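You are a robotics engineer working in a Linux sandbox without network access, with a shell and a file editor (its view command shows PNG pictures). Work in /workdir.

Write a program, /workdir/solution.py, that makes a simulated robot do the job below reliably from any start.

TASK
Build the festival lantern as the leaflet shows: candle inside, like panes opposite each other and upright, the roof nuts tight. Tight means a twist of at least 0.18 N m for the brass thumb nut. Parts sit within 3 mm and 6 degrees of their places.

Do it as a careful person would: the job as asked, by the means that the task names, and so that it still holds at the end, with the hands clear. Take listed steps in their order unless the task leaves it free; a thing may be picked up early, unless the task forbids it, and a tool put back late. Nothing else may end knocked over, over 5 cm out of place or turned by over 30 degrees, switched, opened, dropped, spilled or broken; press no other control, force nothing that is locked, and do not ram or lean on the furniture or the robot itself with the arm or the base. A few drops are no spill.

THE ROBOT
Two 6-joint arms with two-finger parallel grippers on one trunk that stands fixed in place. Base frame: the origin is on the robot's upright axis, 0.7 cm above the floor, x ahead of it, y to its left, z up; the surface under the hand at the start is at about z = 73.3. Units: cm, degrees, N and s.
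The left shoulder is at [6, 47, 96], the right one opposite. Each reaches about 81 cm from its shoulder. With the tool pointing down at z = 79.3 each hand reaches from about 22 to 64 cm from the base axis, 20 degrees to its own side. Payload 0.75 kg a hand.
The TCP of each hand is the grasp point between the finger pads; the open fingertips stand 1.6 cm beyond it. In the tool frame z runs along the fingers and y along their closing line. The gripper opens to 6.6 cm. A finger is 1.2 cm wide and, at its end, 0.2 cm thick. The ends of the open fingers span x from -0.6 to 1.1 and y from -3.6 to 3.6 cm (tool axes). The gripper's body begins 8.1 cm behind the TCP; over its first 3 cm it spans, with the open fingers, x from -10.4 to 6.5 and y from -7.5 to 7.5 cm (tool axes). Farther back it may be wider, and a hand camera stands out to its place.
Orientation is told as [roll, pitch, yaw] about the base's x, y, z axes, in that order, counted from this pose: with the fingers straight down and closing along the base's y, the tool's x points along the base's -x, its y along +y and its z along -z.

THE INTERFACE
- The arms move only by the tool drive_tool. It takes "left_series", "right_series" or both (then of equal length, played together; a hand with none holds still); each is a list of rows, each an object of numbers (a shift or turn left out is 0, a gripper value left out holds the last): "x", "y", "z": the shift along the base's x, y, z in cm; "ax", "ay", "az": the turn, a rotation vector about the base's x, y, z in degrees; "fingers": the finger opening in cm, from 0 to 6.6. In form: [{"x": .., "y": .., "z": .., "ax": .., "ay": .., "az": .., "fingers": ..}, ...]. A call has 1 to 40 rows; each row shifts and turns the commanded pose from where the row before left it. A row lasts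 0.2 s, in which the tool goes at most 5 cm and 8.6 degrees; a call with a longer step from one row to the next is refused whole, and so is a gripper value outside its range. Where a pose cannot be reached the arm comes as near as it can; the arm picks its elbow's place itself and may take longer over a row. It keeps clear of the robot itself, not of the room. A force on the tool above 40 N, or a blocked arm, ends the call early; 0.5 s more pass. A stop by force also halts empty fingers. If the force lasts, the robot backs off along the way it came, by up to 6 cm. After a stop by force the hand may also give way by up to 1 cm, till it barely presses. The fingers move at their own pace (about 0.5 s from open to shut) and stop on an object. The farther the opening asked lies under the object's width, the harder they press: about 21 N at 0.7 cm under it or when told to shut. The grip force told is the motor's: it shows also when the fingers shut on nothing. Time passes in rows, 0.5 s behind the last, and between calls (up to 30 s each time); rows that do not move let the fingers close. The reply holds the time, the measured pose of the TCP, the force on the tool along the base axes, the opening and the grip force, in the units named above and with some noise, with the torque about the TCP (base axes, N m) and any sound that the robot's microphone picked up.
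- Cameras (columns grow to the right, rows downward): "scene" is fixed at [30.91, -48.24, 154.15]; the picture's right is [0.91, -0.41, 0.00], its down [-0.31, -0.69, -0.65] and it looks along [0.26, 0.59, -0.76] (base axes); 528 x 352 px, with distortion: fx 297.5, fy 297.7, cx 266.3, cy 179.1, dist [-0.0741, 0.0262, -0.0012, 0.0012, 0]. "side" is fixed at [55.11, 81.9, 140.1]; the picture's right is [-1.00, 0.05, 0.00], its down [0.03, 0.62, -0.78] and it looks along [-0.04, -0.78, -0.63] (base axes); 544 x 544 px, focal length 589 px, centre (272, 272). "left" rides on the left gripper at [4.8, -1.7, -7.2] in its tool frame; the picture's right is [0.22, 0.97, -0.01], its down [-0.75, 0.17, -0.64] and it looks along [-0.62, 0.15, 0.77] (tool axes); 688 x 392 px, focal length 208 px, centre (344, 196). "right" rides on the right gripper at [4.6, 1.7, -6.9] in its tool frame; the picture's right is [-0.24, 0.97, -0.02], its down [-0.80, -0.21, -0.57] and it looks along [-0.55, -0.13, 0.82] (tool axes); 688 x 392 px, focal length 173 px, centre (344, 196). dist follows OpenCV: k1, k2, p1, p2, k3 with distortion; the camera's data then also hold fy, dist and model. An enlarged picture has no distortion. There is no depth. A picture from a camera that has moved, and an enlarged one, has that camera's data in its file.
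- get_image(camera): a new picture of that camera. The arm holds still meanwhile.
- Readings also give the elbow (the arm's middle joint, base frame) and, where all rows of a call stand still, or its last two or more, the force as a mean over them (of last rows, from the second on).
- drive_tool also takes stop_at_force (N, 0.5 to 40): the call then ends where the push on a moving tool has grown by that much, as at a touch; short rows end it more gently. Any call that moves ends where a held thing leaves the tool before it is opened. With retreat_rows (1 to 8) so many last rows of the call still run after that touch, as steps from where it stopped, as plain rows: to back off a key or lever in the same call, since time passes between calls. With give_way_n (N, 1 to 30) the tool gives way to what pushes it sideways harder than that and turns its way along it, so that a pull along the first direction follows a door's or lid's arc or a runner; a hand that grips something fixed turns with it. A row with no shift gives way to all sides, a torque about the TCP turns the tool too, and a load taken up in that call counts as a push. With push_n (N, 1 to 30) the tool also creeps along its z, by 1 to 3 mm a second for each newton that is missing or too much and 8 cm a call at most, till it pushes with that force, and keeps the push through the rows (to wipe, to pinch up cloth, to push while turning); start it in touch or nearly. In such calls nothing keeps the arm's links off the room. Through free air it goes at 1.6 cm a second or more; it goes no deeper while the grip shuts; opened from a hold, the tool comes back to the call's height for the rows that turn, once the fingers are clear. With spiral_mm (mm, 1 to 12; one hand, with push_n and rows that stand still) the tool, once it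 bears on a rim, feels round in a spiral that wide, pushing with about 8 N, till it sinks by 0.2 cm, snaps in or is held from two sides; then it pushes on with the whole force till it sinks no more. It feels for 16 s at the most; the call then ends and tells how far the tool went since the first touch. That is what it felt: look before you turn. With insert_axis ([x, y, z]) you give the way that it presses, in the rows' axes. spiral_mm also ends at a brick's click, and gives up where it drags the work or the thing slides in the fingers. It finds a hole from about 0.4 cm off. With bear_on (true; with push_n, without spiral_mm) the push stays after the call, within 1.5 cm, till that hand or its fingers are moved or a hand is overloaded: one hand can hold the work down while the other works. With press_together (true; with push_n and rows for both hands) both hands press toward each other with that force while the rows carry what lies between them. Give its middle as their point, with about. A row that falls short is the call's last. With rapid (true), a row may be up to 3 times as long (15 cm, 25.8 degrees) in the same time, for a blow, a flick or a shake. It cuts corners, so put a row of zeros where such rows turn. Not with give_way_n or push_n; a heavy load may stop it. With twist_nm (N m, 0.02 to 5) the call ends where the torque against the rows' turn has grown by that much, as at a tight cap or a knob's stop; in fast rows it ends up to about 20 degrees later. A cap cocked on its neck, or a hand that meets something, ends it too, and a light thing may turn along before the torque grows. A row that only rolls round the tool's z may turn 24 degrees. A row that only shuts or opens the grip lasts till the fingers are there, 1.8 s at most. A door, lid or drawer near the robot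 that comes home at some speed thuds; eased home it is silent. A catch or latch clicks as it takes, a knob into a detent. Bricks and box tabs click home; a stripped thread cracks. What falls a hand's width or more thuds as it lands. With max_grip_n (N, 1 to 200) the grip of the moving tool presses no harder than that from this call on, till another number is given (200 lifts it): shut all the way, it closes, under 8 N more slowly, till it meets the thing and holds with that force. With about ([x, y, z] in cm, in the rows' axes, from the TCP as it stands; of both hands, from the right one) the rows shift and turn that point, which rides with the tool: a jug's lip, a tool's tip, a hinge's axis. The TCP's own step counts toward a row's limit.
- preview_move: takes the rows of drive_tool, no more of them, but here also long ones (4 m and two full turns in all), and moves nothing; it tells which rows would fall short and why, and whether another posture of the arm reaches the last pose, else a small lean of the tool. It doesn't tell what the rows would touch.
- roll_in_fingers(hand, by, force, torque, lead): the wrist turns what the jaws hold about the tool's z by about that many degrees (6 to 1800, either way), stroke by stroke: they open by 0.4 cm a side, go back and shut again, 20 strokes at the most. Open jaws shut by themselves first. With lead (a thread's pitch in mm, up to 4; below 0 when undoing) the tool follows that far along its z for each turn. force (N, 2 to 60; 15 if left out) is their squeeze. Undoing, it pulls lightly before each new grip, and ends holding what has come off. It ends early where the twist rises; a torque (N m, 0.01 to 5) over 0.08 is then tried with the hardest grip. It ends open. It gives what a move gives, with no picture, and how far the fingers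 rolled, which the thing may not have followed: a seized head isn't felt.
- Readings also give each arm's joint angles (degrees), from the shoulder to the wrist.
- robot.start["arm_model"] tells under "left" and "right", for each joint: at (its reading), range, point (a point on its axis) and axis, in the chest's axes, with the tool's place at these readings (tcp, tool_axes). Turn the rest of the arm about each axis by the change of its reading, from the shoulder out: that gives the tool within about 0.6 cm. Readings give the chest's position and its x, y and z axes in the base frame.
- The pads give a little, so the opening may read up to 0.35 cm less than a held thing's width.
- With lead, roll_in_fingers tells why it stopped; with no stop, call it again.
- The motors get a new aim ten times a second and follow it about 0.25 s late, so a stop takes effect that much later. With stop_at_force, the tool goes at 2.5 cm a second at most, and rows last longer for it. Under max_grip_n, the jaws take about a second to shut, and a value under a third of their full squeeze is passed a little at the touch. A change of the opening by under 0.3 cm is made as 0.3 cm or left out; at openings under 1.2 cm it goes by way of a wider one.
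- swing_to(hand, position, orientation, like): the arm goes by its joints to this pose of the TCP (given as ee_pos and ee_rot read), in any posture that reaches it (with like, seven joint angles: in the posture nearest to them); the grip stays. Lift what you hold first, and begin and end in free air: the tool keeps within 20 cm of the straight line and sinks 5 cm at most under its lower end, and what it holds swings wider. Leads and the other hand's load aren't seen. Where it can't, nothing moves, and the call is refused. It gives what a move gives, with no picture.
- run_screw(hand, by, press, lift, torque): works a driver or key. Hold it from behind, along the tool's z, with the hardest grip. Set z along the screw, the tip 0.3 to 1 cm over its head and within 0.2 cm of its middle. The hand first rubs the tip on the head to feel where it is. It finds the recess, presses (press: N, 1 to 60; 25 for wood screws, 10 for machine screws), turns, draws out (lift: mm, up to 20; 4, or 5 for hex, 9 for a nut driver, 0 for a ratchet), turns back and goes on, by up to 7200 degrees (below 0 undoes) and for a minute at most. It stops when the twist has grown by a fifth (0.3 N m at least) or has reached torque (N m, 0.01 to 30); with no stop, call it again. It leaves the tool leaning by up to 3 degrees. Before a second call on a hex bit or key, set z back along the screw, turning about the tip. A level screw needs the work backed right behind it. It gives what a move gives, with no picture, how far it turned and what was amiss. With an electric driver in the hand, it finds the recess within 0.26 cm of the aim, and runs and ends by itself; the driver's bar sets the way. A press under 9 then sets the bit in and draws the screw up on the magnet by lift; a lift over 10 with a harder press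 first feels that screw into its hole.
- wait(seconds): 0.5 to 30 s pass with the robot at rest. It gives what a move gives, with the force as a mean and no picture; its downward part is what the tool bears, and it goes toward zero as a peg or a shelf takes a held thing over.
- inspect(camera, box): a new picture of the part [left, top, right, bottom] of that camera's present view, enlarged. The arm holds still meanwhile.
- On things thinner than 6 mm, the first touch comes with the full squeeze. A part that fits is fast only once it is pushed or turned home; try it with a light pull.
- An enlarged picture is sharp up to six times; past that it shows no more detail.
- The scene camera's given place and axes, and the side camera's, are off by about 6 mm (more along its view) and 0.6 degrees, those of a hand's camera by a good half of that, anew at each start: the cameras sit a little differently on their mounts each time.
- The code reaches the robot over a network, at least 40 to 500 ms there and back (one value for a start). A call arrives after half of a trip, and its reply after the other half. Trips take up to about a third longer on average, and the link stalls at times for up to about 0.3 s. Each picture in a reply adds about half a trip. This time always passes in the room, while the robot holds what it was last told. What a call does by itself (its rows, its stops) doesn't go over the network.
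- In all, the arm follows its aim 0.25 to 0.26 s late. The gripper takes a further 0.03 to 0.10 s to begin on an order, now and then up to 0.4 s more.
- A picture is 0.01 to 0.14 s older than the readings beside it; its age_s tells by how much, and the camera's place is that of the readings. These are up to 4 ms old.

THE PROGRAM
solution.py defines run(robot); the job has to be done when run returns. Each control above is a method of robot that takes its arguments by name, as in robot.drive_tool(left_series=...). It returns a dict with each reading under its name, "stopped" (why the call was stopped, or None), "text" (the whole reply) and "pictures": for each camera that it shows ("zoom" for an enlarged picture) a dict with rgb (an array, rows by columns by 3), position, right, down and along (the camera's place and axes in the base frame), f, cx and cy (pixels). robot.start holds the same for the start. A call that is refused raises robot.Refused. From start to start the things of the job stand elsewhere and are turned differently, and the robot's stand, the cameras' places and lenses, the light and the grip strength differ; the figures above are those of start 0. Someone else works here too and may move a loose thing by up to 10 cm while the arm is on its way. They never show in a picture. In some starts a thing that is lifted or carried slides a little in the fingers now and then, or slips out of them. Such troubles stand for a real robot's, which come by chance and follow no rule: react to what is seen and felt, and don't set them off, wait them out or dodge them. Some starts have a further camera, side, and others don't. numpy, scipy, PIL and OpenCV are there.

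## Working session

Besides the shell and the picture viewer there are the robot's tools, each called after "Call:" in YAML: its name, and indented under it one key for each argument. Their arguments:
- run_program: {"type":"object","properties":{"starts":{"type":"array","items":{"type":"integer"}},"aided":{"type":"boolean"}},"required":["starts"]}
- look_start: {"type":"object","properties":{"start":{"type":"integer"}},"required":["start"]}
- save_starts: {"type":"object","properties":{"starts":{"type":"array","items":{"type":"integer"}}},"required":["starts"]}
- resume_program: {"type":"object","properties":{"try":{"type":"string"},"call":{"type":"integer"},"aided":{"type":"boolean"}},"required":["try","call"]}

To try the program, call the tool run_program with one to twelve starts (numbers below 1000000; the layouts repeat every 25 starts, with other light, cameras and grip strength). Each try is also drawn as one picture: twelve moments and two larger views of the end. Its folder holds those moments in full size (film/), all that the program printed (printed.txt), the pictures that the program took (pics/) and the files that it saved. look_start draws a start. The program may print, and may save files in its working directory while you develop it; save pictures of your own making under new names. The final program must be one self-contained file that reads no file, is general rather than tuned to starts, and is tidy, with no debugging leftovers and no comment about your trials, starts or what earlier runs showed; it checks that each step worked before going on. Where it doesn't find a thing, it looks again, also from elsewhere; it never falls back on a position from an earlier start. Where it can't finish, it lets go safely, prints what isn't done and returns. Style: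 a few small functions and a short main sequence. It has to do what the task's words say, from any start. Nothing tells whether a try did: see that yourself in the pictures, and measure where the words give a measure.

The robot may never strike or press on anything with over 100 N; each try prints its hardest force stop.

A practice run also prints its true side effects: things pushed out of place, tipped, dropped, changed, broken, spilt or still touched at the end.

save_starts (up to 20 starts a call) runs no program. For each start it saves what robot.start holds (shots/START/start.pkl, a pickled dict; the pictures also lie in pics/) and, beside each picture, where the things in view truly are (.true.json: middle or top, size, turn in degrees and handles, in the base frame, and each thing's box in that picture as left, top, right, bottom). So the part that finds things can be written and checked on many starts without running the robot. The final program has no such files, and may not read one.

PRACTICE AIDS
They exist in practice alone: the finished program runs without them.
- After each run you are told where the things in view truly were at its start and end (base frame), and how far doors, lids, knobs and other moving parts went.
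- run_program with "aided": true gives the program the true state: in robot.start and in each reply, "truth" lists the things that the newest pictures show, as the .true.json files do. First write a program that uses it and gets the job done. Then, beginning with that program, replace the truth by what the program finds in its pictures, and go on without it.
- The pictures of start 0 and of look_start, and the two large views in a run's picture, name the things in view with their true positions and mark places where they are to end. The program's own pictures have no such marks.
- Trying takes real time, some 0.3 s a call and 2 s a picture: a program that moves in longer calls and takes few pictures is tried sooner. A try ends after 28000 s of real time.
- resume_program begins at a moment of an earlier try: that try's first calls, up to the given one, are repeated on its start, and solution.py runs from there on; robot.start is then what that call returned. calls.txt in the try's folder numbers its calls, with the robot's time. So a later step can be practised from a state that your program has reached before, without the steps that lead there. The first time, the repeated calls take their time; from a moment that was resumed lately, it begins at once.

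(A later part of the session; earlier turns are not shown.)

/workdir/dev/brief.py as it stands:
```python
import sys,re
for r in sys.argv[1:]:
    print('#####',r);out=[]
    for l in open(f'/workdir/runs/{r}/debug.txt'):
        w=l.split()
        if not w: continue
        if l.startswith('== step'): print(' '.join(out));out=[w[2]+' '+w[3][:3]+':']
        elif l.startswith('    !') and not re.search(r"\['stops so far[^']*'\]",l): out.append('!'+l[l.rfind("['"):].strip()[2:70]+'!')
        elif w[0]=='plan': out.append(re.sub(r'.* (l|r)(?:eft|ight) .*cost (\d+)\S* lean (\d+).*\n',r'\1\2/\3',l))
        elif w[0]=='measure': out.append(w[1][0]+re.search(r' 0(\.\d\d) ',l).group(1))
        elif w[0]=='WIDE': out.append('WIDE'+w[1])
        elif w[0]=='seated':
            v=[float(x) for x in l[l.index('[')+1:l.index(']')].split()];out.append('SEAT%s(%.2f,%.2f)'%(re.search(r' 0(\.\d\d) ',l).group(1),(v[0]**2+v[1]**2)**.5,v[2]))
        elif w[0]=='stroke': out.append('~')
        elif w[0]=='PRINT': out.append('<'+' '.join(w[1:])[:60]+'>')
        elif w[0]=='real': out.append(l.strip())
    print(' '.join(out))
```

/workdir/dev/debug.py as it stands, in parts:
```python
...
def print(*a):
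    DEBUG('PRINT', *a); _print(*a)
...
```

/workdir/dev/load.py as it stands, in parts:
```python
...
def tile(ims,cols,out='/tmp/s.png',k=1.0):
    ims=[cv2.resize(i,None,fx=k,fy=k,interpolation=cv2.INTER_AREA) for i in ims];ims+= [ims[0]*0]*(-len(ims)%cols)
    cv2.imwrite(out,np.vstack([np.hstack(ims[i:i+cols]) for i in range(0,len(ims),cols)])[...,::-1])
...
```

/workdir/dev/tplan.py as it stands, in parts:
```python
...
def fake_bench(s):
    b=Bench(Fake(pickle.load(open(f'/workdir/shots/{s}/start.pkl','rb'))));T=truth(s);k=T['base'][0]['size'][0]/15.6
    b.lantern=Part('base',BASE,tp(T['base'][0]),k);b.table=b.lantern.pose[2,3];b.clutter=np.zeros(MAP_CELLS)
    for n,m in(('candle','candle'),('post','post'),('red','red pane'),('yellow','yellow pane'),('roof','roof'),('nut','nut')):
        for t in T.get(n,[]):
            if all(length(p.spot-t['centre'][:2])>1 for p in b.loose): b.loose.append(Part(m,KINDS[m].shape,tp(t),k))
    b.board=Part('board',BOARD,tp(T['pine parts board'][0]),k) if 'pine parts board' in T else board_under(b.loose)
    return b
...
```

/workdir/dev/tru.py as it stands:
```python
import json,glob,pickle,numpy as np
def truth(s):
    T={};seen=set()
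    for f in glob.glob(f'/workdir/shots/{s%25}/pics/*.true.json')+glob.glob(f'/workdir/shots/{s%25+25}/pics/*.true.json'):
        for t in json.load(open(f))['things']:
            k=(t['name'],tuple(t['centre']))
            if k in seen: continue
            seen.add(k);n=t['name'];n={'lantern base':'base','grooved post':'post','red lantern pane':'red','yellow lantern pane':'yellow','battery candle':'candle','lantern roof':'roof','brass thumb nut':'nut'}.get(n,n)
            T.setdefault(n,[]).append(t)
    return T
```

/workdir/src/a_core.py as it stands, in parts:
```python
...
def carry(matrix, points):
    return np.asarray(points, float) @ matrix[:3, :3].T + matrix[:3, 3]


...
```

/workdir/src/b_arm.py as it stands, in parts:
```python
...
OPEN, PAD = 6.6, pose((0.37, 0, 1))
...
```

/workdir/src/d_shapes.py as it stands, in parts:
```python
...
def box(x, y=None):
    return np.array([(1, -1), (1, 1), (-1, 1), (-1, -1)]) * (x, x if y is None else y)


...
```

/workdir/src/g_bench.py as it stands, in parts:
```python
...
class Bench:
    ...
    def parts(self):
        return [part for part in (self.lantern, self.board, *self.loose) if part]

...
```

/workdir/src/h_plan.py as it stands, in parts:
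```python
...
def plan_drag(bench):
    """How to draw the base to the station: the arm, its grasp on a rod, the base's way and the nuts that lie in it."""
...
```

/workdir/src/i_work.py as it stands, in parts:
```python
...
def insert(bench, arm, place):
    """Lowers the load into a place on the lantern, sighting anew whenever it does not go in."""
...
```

```bash
cd /workdir && for s in 0 11 14 15 20 21; do echo "## $s"; grep -E 'stroke|twist|== step .* nut|PRINT|^real' runs/042_start$s/debug.txt | awk '/stroke/{n++; printf "~"; next} /twist/{printf "(%d %s)",$2,$3; next} {print "\n" $0}' | cut -c1-330; echo; done
```

```text
## 0

== step 10 nut t 1253.20 real 1101
~~~~~~~(77 0.11)(74 0.15)(72 0.19)(69 0.18)(67 0.22)(64 0.21)(62 0.22)(59 0.28)~
== step 11 nut t 1803.80 real 2252
~~~~~~~(82 0.11)(66 0.17)(64 0.25)(61 0.31)~
== step 12 nut t 2328.30 real 3001

PRINT Mishap: the nut does not go in.

== step 13 nut t 2595.30 real 3325

PRINT Mishap: the nut does not go in.

== step 14 nut t 2822.70 real 3662

PRINT Mishap: the nut does not go in.

== step 15 nut t 3045.30 real 3937

PRINT Mishap: the nut does not go in.

== step 16 nut t 3281.70 real 4236

PRINT Mishap: the nut does not go in.

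PRINT Not built in: nut, nut

real 4484

## 11

PRINT Mishap: the right arm was stopped: stopped in row 12 (right hand): the held thing left the tool; the commanded pose is now the measured one.

== step 10 nut t 2050.10 real 1780
~(-115 0.11)~~~(4 0.12)~~~(-35 0.13)(-53 0.26)(-55 0.35)~
== step 11 nut t 2643.90 real 3060

PRINT Mishap: the nut is not where it was.

== step 12 nut t 2809.80 real 3168
~~~~~~~(-35 0.24)(-37 0.12)~
== step 13 nut t 3511.00 real 4184

PRINT Mishap: the nut does not go in.

== step 14 nut t 3808.20 real 4532

PRINT Mishap: the nut does not go in.

== step 15 nut t 4069.00 real 4838

PRINT Mishap: the nut does not go in.

== step 16 nut t 4325.20 real 5126

PRINT Mishap: the nut does not go in.

== step 17 nut t 4584.00 real 5432

PRINT Mishap: the nut does not go in.

PRINT Not built in: nut, nut

real 5742

## 14

== step 10 nut t 1415.40 real 1174

PRINT Mishap: the nut does not go in.

PRINT Mishap: the right arm was stopped: stopped in row 8 (right hand): the arm was blocked; the commanded pose is now the measured one.

== step 11 nut t 1705.50 real 1573

PRINT Mishap: the right arm was stopped: stopped in row 4 (right hand): the held thing left the tool; the commanded pose is now the measured one.

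== step 12 nut t 1911.50 real 1767

PRINT Mishap: the nut does not go in.

== step 13 nut t 2195.90 real 2146

PRINT Mishap: the right arm was stopped: stopped in row 5 (right hand): the held thing left the tool; the commanded pose is now the measured one.

PRINT Not built in: nut, nut, nut, nut

real 2320

## 15

== step 10 nut t 1598.80 real 1484

PRINT Mishap: the base is not where it was.

PRINT Mishap: the right arm was stopped: stopped in row 5 (right hand): the held thing left the tool; the commanded pose is now the measured one.

== step 11 nut t 1902.40 real 1878

PRINT Mishap: the right arm was stopped: stopped in row 7 (right hand): the force on the tool passed its limit at 44 N (the readings are from after the stop); the commanded pose is now the measured one.

== step 12 nut t 2071.90 real 2172
~~~~~~~(95 0.13)(92 0.12)(90 0.11)(87 0.14)(85 0.16)(82 0.14)(80 0.15)(77 0.13)(75 0.13)(59 0.27)(57 0.32)~
== step 13 nut t 2634.20 real 3694
~~~~~~~(66 0.17)(64 0.15)(61 0.17)(59 0.13)(43 0.21)(41 0.26)(38 0.25)(36 0.28)~
== step 14 nut t 3241.90 real 4663
~~~~~~~(56 0.12)(53 0.13)(51 0.12)(35 0.19)(33 0.23)(30 0.26)(28 0.33)~
== step 15 nut t 3829.70 real 5603

PRINT Mishap: the nut is not where it was.

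== step 16 nut t 3989.60 real 5720

PRINT Mishap: the nut is not where it was.

== step 17 nut t 4154.80 real 5829

PRINT Mishap: the nut is not where it was.

== step 18 nut t 4319.90 real 5938

PRINT Mishap: no hand can take the nut there.

== step 19 nut t 4464.50 real 6036

PRINT Mishap: the nut is not where it was.

PRINT Not built in: nut

real 6056

## 20

PRINT Mishap: the right hand cannot reach [41. -3. 93.].

PRINT Mishap: the right hand cannot reach [41. -3. 93.].

PRINT Mishap: the right hand cannot reach [41. -3. 93.].

PRINT Mishap: the right hand cannot reach [41. -3. 93.].

PRINT Mishap: the right hand cannot reach [41. -3. 93.].

PRINT Not built in: candle, post, post, post, post, red pane, red pane, yellow pane, yellow pane, roof, nut, nut, nut, nut

real 565

## 21

== step 10 nut t 1234.00 real 1108

PRINT Mishap: the nut does not go in.

== step 11 nut t 1466.70 real 1426

PRINT Mishap: the nut does not go in.

== step 12 nut t 1664.60 real 1719

PRINT Mishap: the nut does not go in.

PRINT Mishap: the left arm was stopped: stopped in row 9 (left hand): the held thing left the tool; the commanded pose is now the measured one.

== step 13 nut t 1921.50 real 2037

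PRINT Mishap: the nut does not go in.

PRINT Not built in: nut, nut, nut, nut

real 2307
```

```bash
cd /workdir && python3 dev/brief.py 042_start13 042_start17 | cut -c1-900; grep -E '^drag|^stock' runs/042_start13/debug.txt | cut -c1-700 | head -4; nproc; free -g | head -2
```

```text
##### 042_start13
l10/0 n.73 n.77 b.80 b.80 b.69 b.66
0 can: r17/0 c.67 c.68 b.62 c.51 b.63 SEAT.51(0.07,-0.12)
1 pos: l0/0 WIDE0.16 p.45 WIDE0.26 p.87 b.65 p.69 b.68 SEAT.72(0.01,-0.00)
2 pos: l0/0 WIDE0.74 p.81 p.85 b.65 p.70 b.70 SEAT.75(0.02,-0.01)
3 pos: l1/0 WIDE0.29 p.82 p.85 b.65 p.69 b.64 SEAT.71(0.02,-0.01)
4 pos: l1/0 WIDE0.35 p.80 p.84 b.63 p.75 b.66 SEAT.77(0.04,-0.01)
5 red: l4/0 WIDE0.07 r.43 WIDE0.35 r.42 b.66 r.38 b.62 r.26 <Mishap: the red pane is not where it was.>
6 red: b.61 r.21 <Mishap: the red pane is not where it was.>
7 red: b.61 r.25 <Mishap: the red pane is not where it was.>
8 red: b.60 r.20 <Mishap: the red pane is not where it was.>
9 red: b.61 r.20 <Mishap: the red pane is not where it was.> <Not built in: red pane, red pane, yellow pane, yellow pane, > real 1197
##### 042_start17
r5/0 n.72 n.70 b.70 b.77 b.63 b.66
0 can: r24/0 c.68 c.68 b.62 c.46 b.64 SEAT.49(0.04,-0.04)
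1 pos: l6/5 p.79 p.84 b.63 p.62 b.60 SEAT.64(0.04,-0.01)
2 pos: l2/0 p.84 p.84 b.60 p.67 b.66 SEAT.72(0.02,-0.02)
3 pos: l2/0 p.83 p.85 b.61 p.68 b.61 p.67 b.64 SEAT.67(0.02,-0.00)
4 pos: l28/25 p.82 p.85 b.59 p.74 b.57 SEAT.68(0.02,0.00)
5 red: l5/0 WIDE0.68 r.78 r.86 b.62 r.69 b.63 r.67 b.62 SEAT.58(0.10,0.08)
6 red: l14/5 r.80 r.83 b.56 r.68 b.58 SEAT.81(0.06,0.05)
7 yel: l15/10 y.75 y.89 b.61 y.68 b.58 SEAT.82(0.10,-0.02)
8 yel: l133/5 y.65 y.66 !stopped in row 6 (left hand): the held thing left the tool; the comm! <Mishap: the left arm was stopped: stopped in row 6 (left han> !stopped in row 7 (left hand): the held thing left the tool; the comm! <Mishap: the left arm was stopped: stopped in row 7 (left han>
9 yel: l3/0 WIDE0.23 y.42 y.43 <Mishap: the fingers missed the yellow pane.>
10 yel: l2/0 y.36 <Mishap: the yellow pane is not where it was.>
11 yel: <Mishap: no hand can take the yellow pane there.> <Not built in: yellow pane, roof, nut, nut, nut, nut> real 1478
stock 0.93 [('base', [59.5, 8.9, 73.6]), ('board', [51.0, 32.7, 73.3]), ('roof', [61.8, -7.9, 73.6]), ('candle', [51.0, -19.6, 73.5]), ('yellow pane', [52.6, 28.0, 74.6]), ('red pane', [41.8, 30.8, 74.6]), ('red pane', [47.1, 29.4, 74.6]), ('yellow pane', [58.2, 26.6, 74.5]), ('post', [45.1, 40.7, 74.6]), ('post', [49.5, 42.7, 74.6]), ('post', [60.8, 38.1, 74.5]), ('post', [53.2, 38.9, 74.5]), ('nut', [51.1, -11.9, 73.7]), ('nut', [56.2, -27.9, 73.7]), ('nut', [42.1, 5.6, 73.8]), ('nut', [41.5, -8.1, 73.7])]
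drag 60.48 left lean 5.00 [59.45  8.88] 17.64 [28.    6.01] 50.34 1 0.98 0
stock 0.93 [('base', [29.3, 6.8, 73.7]), ('board', [51.0, 32.7, 73.3]), ('roof', [61.8, -7.9, 73.6]), ('yellow pane', [52.6, 28.0, 74.6]), ('red pane', [25.6, 9.5, 87.2]), ('red pane', [47.1, 29.4, 74.6]), ('yellow pane', [58.2, 26.6, 74.5]), ('nut', [51.1, -11.9, 73.7]), ('nut', [56.2, -27.9, 73.7]), ('nut', [30.0, 29.0, 73.6]), ('nut', [41.5, -8.1, 73.7])]
stock 0.93 [('base', [29.2, 6.8, 73.7]), ('board', [51.0, 32.7, 73.3]), ('roof', [61.8, -7.9, 73.6]), ('yellow pane', [52.6, 28.0, 74.6]), ('red pane', [25.6, 10.2, 87.3]), ('red pane', [47.1, 29.4, 74.6]), ('yellow pane', [58.2, 26.6, 74.5]), ('nut', [51.1, -11.9, 73.7]), ('nut', [56.2, -27.9, 73.7]), ('nut', [30.0, 29.0, 73.6]), ('nut', [41.5, -8.1, 73.7])]
2
               total        used        free      shared  buff/cache   available
Mem:               3           0           2           0           1           3
```

View /workdir/runs/042_start13/film.png

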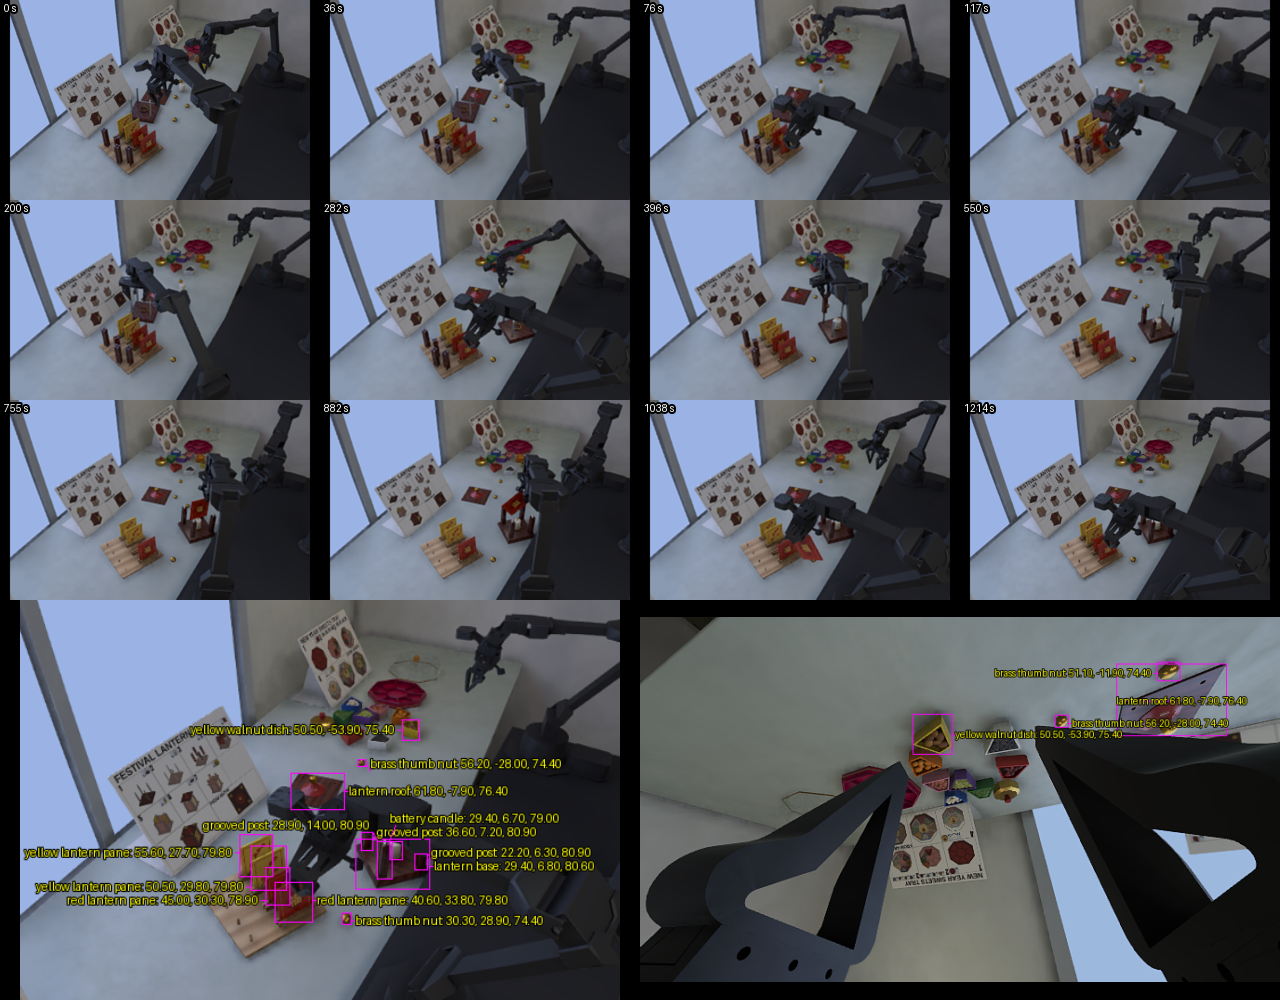

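```bash
cd /workdir && awk '/^drag/{f=1} /== step 0/{f=0} f' runs/042_start13/debug.txt | grep -v 'view\|fit' | cut -c1-200 | head -32; awk '/== step 5/{f=1} /== step 6/{f=0} f' runs/042_start13/debug.txt | grep -v 'view' | cut -c1-200 | head -44; cat dev/tplan.py
```

```text
drag 60.48 left lean 5.00 [59.45  8.88] 17.64 [28.    6.01] 50.34 1 0.98 0
plan nut left [42.13  5.58] cost 10.18 lean 0.00 [-48.64  55.36  59.45  -1.11  65.03  13.5 ] [-36.81  21.1  131.11  -1.11  27.62  40.3 ]
    . t151.9 l n20 [44.1  12.22 91.47] lag[-0.23  0.19 -0.9   0.04  0.57 -0.01] gap 6.61 0N F[-5.0, 3.6, -0.8] T0.03  
    . t153.5 l n4 [44.11 12.24 91.82] lag[-0.03 -1.04 -0.58  0.02  0.43 -0.02] gap 6.61 0N F[-1.0, 0.8, -1.8] T0.01  
    . t155.3 l n6 [42.24  5.29 91.8 ] lag[-0.06  0.07  0.03  0.04 -0.37  0.05] gap 6.61 0N F[-5.1, 5.7, -1.0] T0.02  
    . t157.5 l n8 [42.22  5.29 83.49] lag[ 0.08  0.48  0.49 -0.1  -0.39 -0.04] gap 6.61 0N F[0.9, -0.7, 2.5] T-0.03  
  measure nut 0.73 [-0.    0.05  0.04 -0.01  0.   -0.  ] [42.11  5.63 73.81]
    . t160.0 l n8 [42.05  5.4  78.61] lag[ 0.14  0.54  0.13  0.07 -0.25 -0.22] gap 4.10 0N F[-0.7, 0.7, 0.7] T-0.03  
  measure nut 0.77 [-0.02 -0.    0.   -0.    0.    0.  ] [42.1   5.62 73.81]
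    . t161.9 l n5 [42.16  5.3  77.68] lag[ 0.21  0.75 -0.1  -0.02 -0.24 -0.01] gap 4.10 0N F[-1.9, 2.1, 0.4] T0.04  
    . t163.5 l n5 [42.28  5.17 76.84] lag[ 0.17  0.76 -0.21 -0.04  0.45  0.02] gap 4.10 0N F[1.1, -1.2, 1.5] T0.01  
    . t165.1 l n5 [42.36  5.2  76.26] lag[ 0.07  0.82 -0.4   0.11  0.26 -0.12] gap 4.10 0N F[-3.5, 3.5, 0.7] T0.02  
    . t166.5 l n4 [42.4   5.11 76.  ] lag[ 0.03  1.04 -0.25  0.06  0.2  -0.05] gap 4.10 0N F[0.7, -0.1, 1.2] T-0.03  
  at grasp [ 0.12 -0.2   0.31 -0.47 -0.41 -0.03] 1.20
    . t167.5 l n1 [42.41  5.13 75.93] lag[-0.    0.86 -0.29  0.06  0.17 -0.08] gap 2.16 33N F[-2.2, 4.1, 2.4] T-0.02  
  grip nut 2.16 2.26
    . t169.3 l n6 [42.32  5.3  77.95] lag[-0.   -1.13 -0.52 -0.14  0.2  -0.  ] gap 2.16 33N F[0.9, -1.1, -3.3] T0.01  
    . t170.1 l n1 [42.31  5.32 77.95] lag[-0.   -0.99 -0.4  -0.11  0.03  0.01] gap 2.16 33N F[-0.6, -0.5, -2.9] T0.02  
  grip nut 2.16 2.26
    . t173.4 l n13 [42.32  5.44 92.89] lag[-0.09 -0.94 -0.76  0.02  0.32  0.13] gap 2.16 33N F[0.5, -1.4, -3.1] T0.01  
    . t176.8 l n14 [30.21 28.32 93.96] lag[ 0.24 -0.11  0.95 -0.11 -0.84  0.4 ] gap 2.16 33N F[3.3, -3.6, -1.0] T0.02  
    . t179.8 l n12 [30.17 28.37 78.89] lag[ 0.08  0.99  0.33 -0.08 -0.13  0.06] gap 2.16 33N F[1.1, -0.7, 1.9] T0.02  
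    . t181.6 l n6 [30.18 28.34 77.58] lag[ 0.21  0.82  0.38 -0.13 -0.13  0.2 ] gap 2.16 33N F[-0.1, -0.6, 1.9] T0.02  
    . t183.1 l n4 [30.08 28.48 77.23] lag[ 0.14  0.63  0.36 -0.18 -0.45  0.3 ] gap 2.16 33N F[-0.8, 0.7, 1.5] T0.02  
    . t184.4 l n4 [30.11 28.49 76.94] lag[ 0.05  0.63  0.43 -0.19 -0.49  0.32] gap 2.16 32N F[0.9, 0.5, 0.1] T0.02  
   down 1.20 [-0.05  0.06  1.19] -1.60
    . t185.8 l n4 [30.08 28.45 76.64] lag[-0.01  0.68  0.35  0.11 -0.29 -0.13] gap 2.16 33N F[0.7, 0.0, 1.6] T0.01  
   down 0.90 [-0.08  0.01  0.89] -0.10
    . t187.3 l n4 [30.21 28.38 76.3 ] lag[-0.05  0.69  0.2   0.27 -0.12 -0.37] gap 2.16 33N F[0.2, -0.5, 2.1] T0.05  
   down 0.53 [ 0.07 -0.06  0.54] 0.40
    . t188.7 l n4 [30.25 28.33 76.05] lag[-0.01  0.83  0.41  0.11 -0.03 -0.13] gap 2.16 33N F[0.7, -0.7, 1.7] T0.01  
   down 0.21 [ 0.11 -0.11  0.29] 0.00
== step 5 red pane t 700.80 real 703
plan red pane left [41.83 30.78] cost 4.75 lean 0.00 [-24.17  20.01 105.77  -1.52  55.66  82.74] [-63.06  22.06  99.81  -1.08  57.89  66.99]
    . t708.7 r n29 [ 29.86 -43.97 102.53] lag[-0.45  0.35  0.53  0.19 -0.39 -0.54] gap 6.55 0N F[2.6, 1.0, 2.1] T0.01  
    . t710.3 l n5 [30.55 -1.21 92.13] lag[-0.04 -0.94 -0.21  0.03  0.09 -0.08] gap 3.85 0N F[0.0, -0.8, -1.7] T-0.01  
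    . t714.9 l n20 [47.99 33.94 92.66] lag[ 0.22 -0.07 -0.22 -0.18  0.3   0.51] gap 6.55 0N F[5.4, -2.2, 0.3] T0.04  
    . t716.9 l n6 [41.95 30.47 92.95] lag[-0.22  0.16 -0.17 -0.05  0.26 -0.27] gap 6.55 0N F[4.5, -2.2, 0.6] T-0.02  
    . fit 82
    . fit 83
  WIDE 0.07 0.43
  measure red pane 0.43 [-1.43 -2.99 -0.09 -3.59  0.09 -8.03] [44.36 28.64 74.43]
    . t719.9 l n9 [43.95 28.54 87.72] lag[-0.22  1.03 -0.55  0.05  0.24  0.36] gap 2.84 0N F[-2.9, 1.0, 0.8] T0.01  
    . fit 84
    . fit 85
  WIDE 0.35 0.42
  measure red pane 0.42 [ 0.2   0.07  0.01  0.31 -0.03  0.02] [44.38 28.85 74.43]
    . t722.0 l n5 [43.91 28.55 86.42] lag[ 0.23  0.86  0.12 -0.01  0.18  0.24] gap 2.84 0N F[1.4, -0.8, 2.2] T0.02  
    . t723.6 l n5 [43.89 28.58 85.6 ] lag[0.19 0.84 0.12 0.07 0.1  0.15] gap 2.84 0N F[0.5, -0.2, 1.7] T0.04  
    . t725.2 l n5 [43.98 28.64 84.9 ] lag[ 0.04  0.79  0.18  0.11  0.17 -0.04] gap 2.84 0N F[0.2, -0.3, 2.3] T-0.02  
    . t726.6 l n4 [43.95 28.68 84.35] lag[-0.12  0.6   0.36  0.15 -0.25 -0.25] gap 2.84 0N F[-1.5, 0.9, 0.7] T0.01  
  at grasp [-0.03  0.05 -0.06  0.04  0.22 -0.04] 0.70
    . t729.4 l n1 [43.94 28.71 84.34] lag[-0.07  0.62  0.37 -0.01 -0.29 -0.1 ] gap 0.32 8N F[0.0, -0.9, 1.2] T0.03  
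    . t731.2 l n6 [44.02 28.74 86.84] lag[-0.01 -0.71 -0.38 -0.17  0.32  0.04] gap 0.32 8N F[0.7, 0.2, -2.3] T0.03  
    . t732.0 l n1 [43.99 28.7  86.88] lag[ 0.01 -0.71 -0.28  0.02  0.04 -0.01] gap 0.25 34N F[0.0, -0.9, -3.1] T0.01  
  grip red pane 0.25 0.37
    . t735.0 l n12 [ 43.99  28.7  101.22] lag[-0.03 -0.71 -0.27  0.06  0.01 -0.18] gap 0.25 33N F[-0.3, -0.3, -3.5] T-0.01  
    . t738.6 l n15 [ 25.05   9.16 101.31] lag[-0.19  0.52  0.01  0.18 -0.43 -0.25] gap 0.25 33N F[-2.0, 2.5, -0.4] T-0.01  
    . t740.2 l n5 [25.09  9.06 99.32] lag[-0.08  0.45  0.82  0.18 -0.55 -0.23] gap 0.25 33N F[1.7, -0.2, 1.6] T0.03  
    . t742.0 l n6 [25.17  9.14 97.71] lag[-0.11  0.47  0.38 -0.16 -0.1  -0.14] gap 0.25 33N F[0.3, -1.4, 1.8] T-0.02  
    . t743.4 l n4 [25.08  9.12 97.6 ] lag[ 0.04 -0.12  0.43 -0.33 -0.19  0.  ] gap 0.25 34N F[2.5, -2.3, 4.0] T-0.01  
    . t750.1 r n29 [ 35.19 -16.24  97.36] lag[ 0.22  0.04 -0.22  0.33 -0.13 -0.25] gap 6.55 0N F[-2.4, -2.0, -0.5] T0.05  
    . t754.4 r n17 [11.78 -8.78 97.66] lag[ 0.34  0.39 -0.16 -0.64 -0.06  0.49] gap 6.55 0N F[1.1, -4.0, -0.8] T0.01  
    . fit 86
    . fit 87
  measure base 0.66 [-0.05 -0.   -0.01 -0.06  0.09 -0.01] [29.26  6.17 73.65]
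    . fit 88
    . fit 89
  measure red pane 0.38 [ 0.12  0.14  0.03  0.15 -0.63 -0.32] [25.3   9.52 87.71]
  seen [ 0.06  0.21 12.03  0.54 -0.64 -0.38]
    . t757.5 l n5 [24.84  8.71 97.28] lag[ 0.59  1.04  0.86 -0.03 -0.41  0.39] gap 0.25 33N F[-2.7, -1.1, 8.0] T0.06  
    . t759.1 l n5 [24.52  8.46 96.98] lag[0.94 1.1  0.66 0.55 0.11 0.13] gap 0.25 33N F[-2.4, -2.5, 9.7] T0.05  
    . t761.0 l n6 [24.49  8.54 96.32] lag[1.13 0.9  0.25 0.15 0.42 0.13] gap 0.25 33N F[-2.9, -1.5, 7.8] T0.03  
   down 10.66 [-0.59 -0.57 10.74] -1.05
    . t762.6 l n5 [24.48  8.62 96.11] lag[ 1.12  1.    0.29  0.06  0.25 -0.13] gap 0.25 33N F[-1.7, -4.3, 10.0] T-0.01  
   down 10.36 [-0.6  -0.46 10.53] 1.15
exec(open('/workdir/dev/load.py').read())
import time
class Fake:
    Refused=KeyError
    def __init__(s,st): s.start=st
    def swing_to(s,**k): return s.start
def fake_bench(s):
    b=Bench(Fake(pickle.load(open(f'/workdir/shots/{s}/start.pkl','rb'))));T=truth(s);k=T['base'][0]['size'][0]/15.6
    b.lantern=Part('base',BASE,tp(T['base'][0]),k);b.table=b.lantern.pose[2,3];b.clutter=np.zeros(MAP_CELLS)
    for n,m in(('candle','candle'),('post','post'),('red','red pane'),('yellow','yellow pane'),('roof','roof'),('nut','nut')):
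        for t in T.get(n,[]):
            if all(length(p.spot-t['centre'][:2])>1 for p in b.loose): b.loose.append(Part(m,KINDS[m].shape,tp(t),k))
    b.board=Part('board',BOARD,tp(T['pine parts board'][0]),k) if 'pine parts board' in T else board_under(b.loose)
    return b
if __name__=='__main__':
  for s in map(int,sys.argv[1:]):
    out=[];t0=time.time()
    def DEBUG(*a):
        if a[0]=='plan': out.append('%s%s:%d/%d'%(a[1][:2],a[2][0].upper(),a[7]+.5,a[5]))
        if a[0]=='drag': out.append('drag %.0f %s lean%.0f ->%s turn %.0f nuts%d room %.1f walls%d'%(a[1],a[2][0],a[4],a[7].round(1),wrapped(a[8]-a[6]),a[9],a[10],a[11]))
    try:
        b=fake_bench(s)
        def aside(p,ko):
            out.append('[aside');a,p,t,g=choose(b,[(a,p,free_spot(b,a,p,ko)) for a in b.arms]);p.pose=t;out.append(str(p.spot)+']')
        arm,g,way,bl=plan_drag(b)
        for n in bl: aside(n,[a[:2,3] for a in way])
        b.lantern.pose=way[-1]
        for name,place in LEAFLET:
            P=[p for p in b.loose if p.name==name]
            if not P: continue
            O=list(itertools.product(b.arms,P,[b.seat(raised(place,THREAD*(name=='nut')))]));e=KINDS[name].entry*P[0].scale
            try: r=choose(b,O,e)
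            except OutOfReach: aside(P[0],[b.lantern.spot]);r=choose(b,O,e)
            b.loose.remove(r[1]);b.lantern.shape=b.lantern.shape.joined(r[1].shape,place)
    except Failure as e: out.append('FAIL '+str(e))
    print(s,' '.join(out),'%.0fs'%(time.time()-t0))
```

```bash
cd /workdir && for s in 13 11 14 21; do awk '/^drag/{f=1; print} /== step 0/{f=0} /grip base/{g=5} g>0{print; g--}' runs/042_start$s/debug.txt | grep -v 'view\|fit' | cut -c1-200;  awk '/grip base/{f=1} /== step 0/{f=0} f' runs/042_start$s/debug.txt | grep 'measure base' | head -1; done; ls runs/042_start13/film; python3 - <<'E'
import sys;sys.path.insert(0,'/workdir/dev')
from tru import truth
T=truth(13)
for k in('base','roof','pine parts board'):print(k,T.get(k,[{}])[0])
E
```

```text
drag 60.48 left lean 5.00 [59.45  8.88] 17.64 [28.    6.01] 50.34 1 0.98 0
  grip base 0.70 0.74
    . t223.5 l n40 [22.26  5.41 82.77] lag[-1.5  -0.82  0.95 -0.2  -0.51 -0.2 ] gap 0.70 33N F[4.7, -3.8, -1.6] T-0.01  
    . t224.3 l n1 [22.19  5.46 82.76] lag[-1.52 -0.68  0.66 -0.15 -0.23 -0.35] gap 0.70 33N F[4.9, -5.4, -2.0] T0.05  
    . t225.3 l n1 [21.07  5.08 82.77] lag[-0.03 -0.68  0.7  -0.04 -0.45 -0.13] gap 2.92 0N F[0.8, -1.5, -2.7] T-0.04  
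    . t227.3 l n7 [21.15  4.93 86.94] lag[-0.16 -0.73  0.04  0.25 -0.08 -0.07] gap 2.92 0N F[-0.1, 0.3, -2.9] T-0.02  
  measure base 0.69 [ 1.01 -0.73  0.18  0.06  0.15  1.29] [29.18  6.35 73.83]
drag 47.74 right lean 5.00 [ 58.3  -16.05] 4.65 [26.44  2.43] -23.35 0 1.58 0
  grip base 0.82 0.85
    . t209.0 r n40 [22.6  -4.83 83.11] lag[ 0.65  1.11 -1.2   0.51  0.5  -0.35] gap 0.34 28N F[-0.4, -5.1, 0.1] T-0.08  
    ! t212.7 r n26 [22.34  5.12 83.44] lag[  1.    14.99 -27.28  -1.47  12.97  14.54] gap 0.00 22N F[1.2, 3.6, 0.7] T-0.04 STOPPED stopped in row 12 (right hand): the held thing left the tool; the com
PRINT Mishap: the right arm was stopped: stopped in row 12 (right hand): the held thing left the tool; the commanded pose is now the measured one.
    . t214.9 l n1 [ 29.9   44.02 101.73] lag[-0.06  0.61 -0.53  0.07  0.1  -0.06] gap 6.60 0N F[-1.0, -0.1, 0.9] T-0.01  
drag 31.67 left lean 5.00 [28.72 -5.18] 4.47 [26.44  1.08] -11.84 0 2.40 10
  grip base 0.82 0.85
    . t398.1 l n15 [21.66  7.53 82.8 ] lag[ 0.5  -1.17  0.45 -0.21  0.06  0.34] gap 0.82 28N F[2.5, -7.0, -4.7] T-0.01  
    . t399.4 l n1 [21.72  7.71 82.89] lag[ 0.3  -0.99  0.37 -0.14 -0.31  0.2 ] gap 2.92 0N F[0.5, -1.8, -2.6] T-0.06  
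    . t401.7 l n7 [21.66  7.67 87.04] lag[ 0.04 -0.63 -0.16  0.22 -0.23 -0.06] gap 2.92 0N F[0.5, -0.7, -2.7] T-0.01  
    . t402.9 r n1 [ 30.02 -44.03 101.72] lag[ 0.17  0.33  0.35 -0.19 -0.18  0.15] gap 6.60 0N F[0.0, 0.6, 1.4] T0.01  
  measure base 0.61 [ 0.05 -0.02 -0.02  0.12 -0.21  0.05] [28.77 -5.19 73.03]
drag 56.10 left lean 5.00 [58.13  9.92] 16.23 [27.03  6.46] 42.53 1 1.18 0
  grip base 0.83 0.86
    . t260.2 l n40 [20.09  6.63 84.  ] lag[-0.82 -1.5   0.47 -0.17 -0.04  0.46] gap 0.83 34N F[2.8, -5.1, -7.9] T0.07  
    . t261.8 l n4 [19.32  6.79 84.02] lag[-0.85 -1.39  0.31 -0.06  0.27  0.48] gap 0.83 33N F[3.7, -5.4, -6.4] T0.10  
    . t263.0 l n1 [19.32  6.69 84.38] lag[-0.71 -0.95  0.4  -0.31  0.11 -0.04] gap 2.91 0N F[2.5, -1.9, -2.6] T0.04  
    . t265.2 l n7 [19.36  6.51 88.45] lag[ 0.02 -0.62 -0.4  -0.13  0.67  0.3 ] gap 2.94 0N F[-0.3, -0.4, -3.2] T-0.01  
  measure base 0.51 [ 0.86 -0.56 -0.03  0.03 -0.28  2.85] [27.97  6.65 74.35]
drag 42.49 left lean 5.00 [62.6  12.75] 34.68 [30.33  5.15] 33.28 1 0.91 0
  grip base 0.78 0.80
    . t222.9 l n40 [28.24  3.17 83.02] lag[-0.91 -1.34  0.79 -0.43 -0.44  0.87] gap 0.78 24N F[5.1, -5.6, -2.9] T-0.01  
    . t226.1 l n13 [23.43  6.78 83.07] lag[-0.84 -1.16  0.51 -0.18 -0.19  0.65] gap 0.78 24N F[3.8, -5.2, -6.0] T0.04  
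    . t227.1 l n1 [23.01  6.43 83.41] lag[-0.18 -0.76  0.59 -0.15 -0.16  0.58] gap 2.89 0N F[1.7, -4.1, -1.9] T0.04  
    . t229.0 l n7 [23.06  6.36 87.47] lag[-0.1  -0.84 -0.03  0.19 -0.16  0.09] gap 2.89 0N F[0.3, -1.5, -3.4] T0.01  
  measure base 0.71 [ 0.72 -0.29  0.07 -0.08  0.15  1.45] [31.13  5.29 73.84]
00_0s.png
01_36s.png
02_76s.png
03_117s.png
04_200s.png
05_282s.png
06_396s.png
07_550s.png
08_755s.png
09_882s.png
10_1038s.png
11_1214s.png
base {'name': 'lantern base', 'centre': [59.5, 8.8, 80.6], 'size': [14.5, 14.5, 14.1], 'yaw': -72.0, 'tilt': 0, 'foot_top_z': [73.6, 87.7], 'box': [109, 232, 233, 379]}
roof {'name': 'lantern roof', 'centre': [61.8, -7.9, 76.4], 'size': [14.5, 14.5, 5.6], 'yaw': -77.0, 'tilt': 0, 'foot_top_z': [73.6, 79.1], 'box': [83, 227, 191, 305]}
pine parts board {'name': 'pine parts board', 'centre': [51.0, 32.8, 75.0], 'size': [21.3, 22.2, 2.8], 'yaw': -105.0, 'tilt': 0, 'foot_top_z': [73.6, 76.4], 'box': [191, 360, 371, 519]}
```

```bash
cd /workdir && cat > dev/dragplot.py <<'E'
import sys
__name__='x';exec(open('/workdir/dev/tplan.py').read())
ims=[]
for s in map(int,sys.argv[1:]):
    b=fake_bench(s);arm,g,way,bl=plan_drag(b);im=np.full((640,560,3),255,np.uint8)
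    px=lambda p:np.c_[(40-p[:,1])*8,(90-p[:,0])*8].astype(np.int32)
    for p in b.parts[1:]:
        for q in px(p.points): cv2.circle(im,tuple(map(int,q)),1,(0,0,0))
    for a in way[::2]: cv2.polylines(im,[px(carry(a,np.c_[box(7.8*b.lantern.scale),[0]*4]))],True,(0,0,255))
    cv2.polylines(im,[px(np.array([(a@g@PAD)[:3,3] for a in way]))],False,(255,0,0),2);cv2.putText(im,str(s),(5,22),0,.8,(0,155,0),2);ims.append(im[90:600])
tile(ims,3)
E
OMP_NUM_THREADS=1 python3 dev/dragplot.py 13 11 14 21 3 20
```

```text
drag 59.30608653910111 left lean 5.0 [59.5  8.8] -72.0 [30.04  3.85] -30.921082940559725 2 0.9310019922696551 0
drag 57.65552850636694 right lean 5.0 [ 58.2 -16.2] -85.0 [26.51  0.53] -110.2122220237786 0 1.3529647997237841 5
drag 55.5181301393768 left lean 5.0 [58. 10.] -73.0 [27.03  6.46] -47.282721112543314 1 1.2262253883520042 0
drag 42.34541899192201 left lean 5.0 [62.8 12.7] -56.0 [29.33  5.08] -57.79860817314457 1 0.9875124028514808 0
drag 8.317413098520218 left lean 5.0 [62.3 12.4] -50.0 [29.97  4.16] -35.2215220898158 1 1.2042429677958841 0
drag 11.046862590082469 right lean 14.999999999999972 [55.9 -0.3] -119.0 [29.21  4.85] -129.00410563984804 0 3.230407519070366 0
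```

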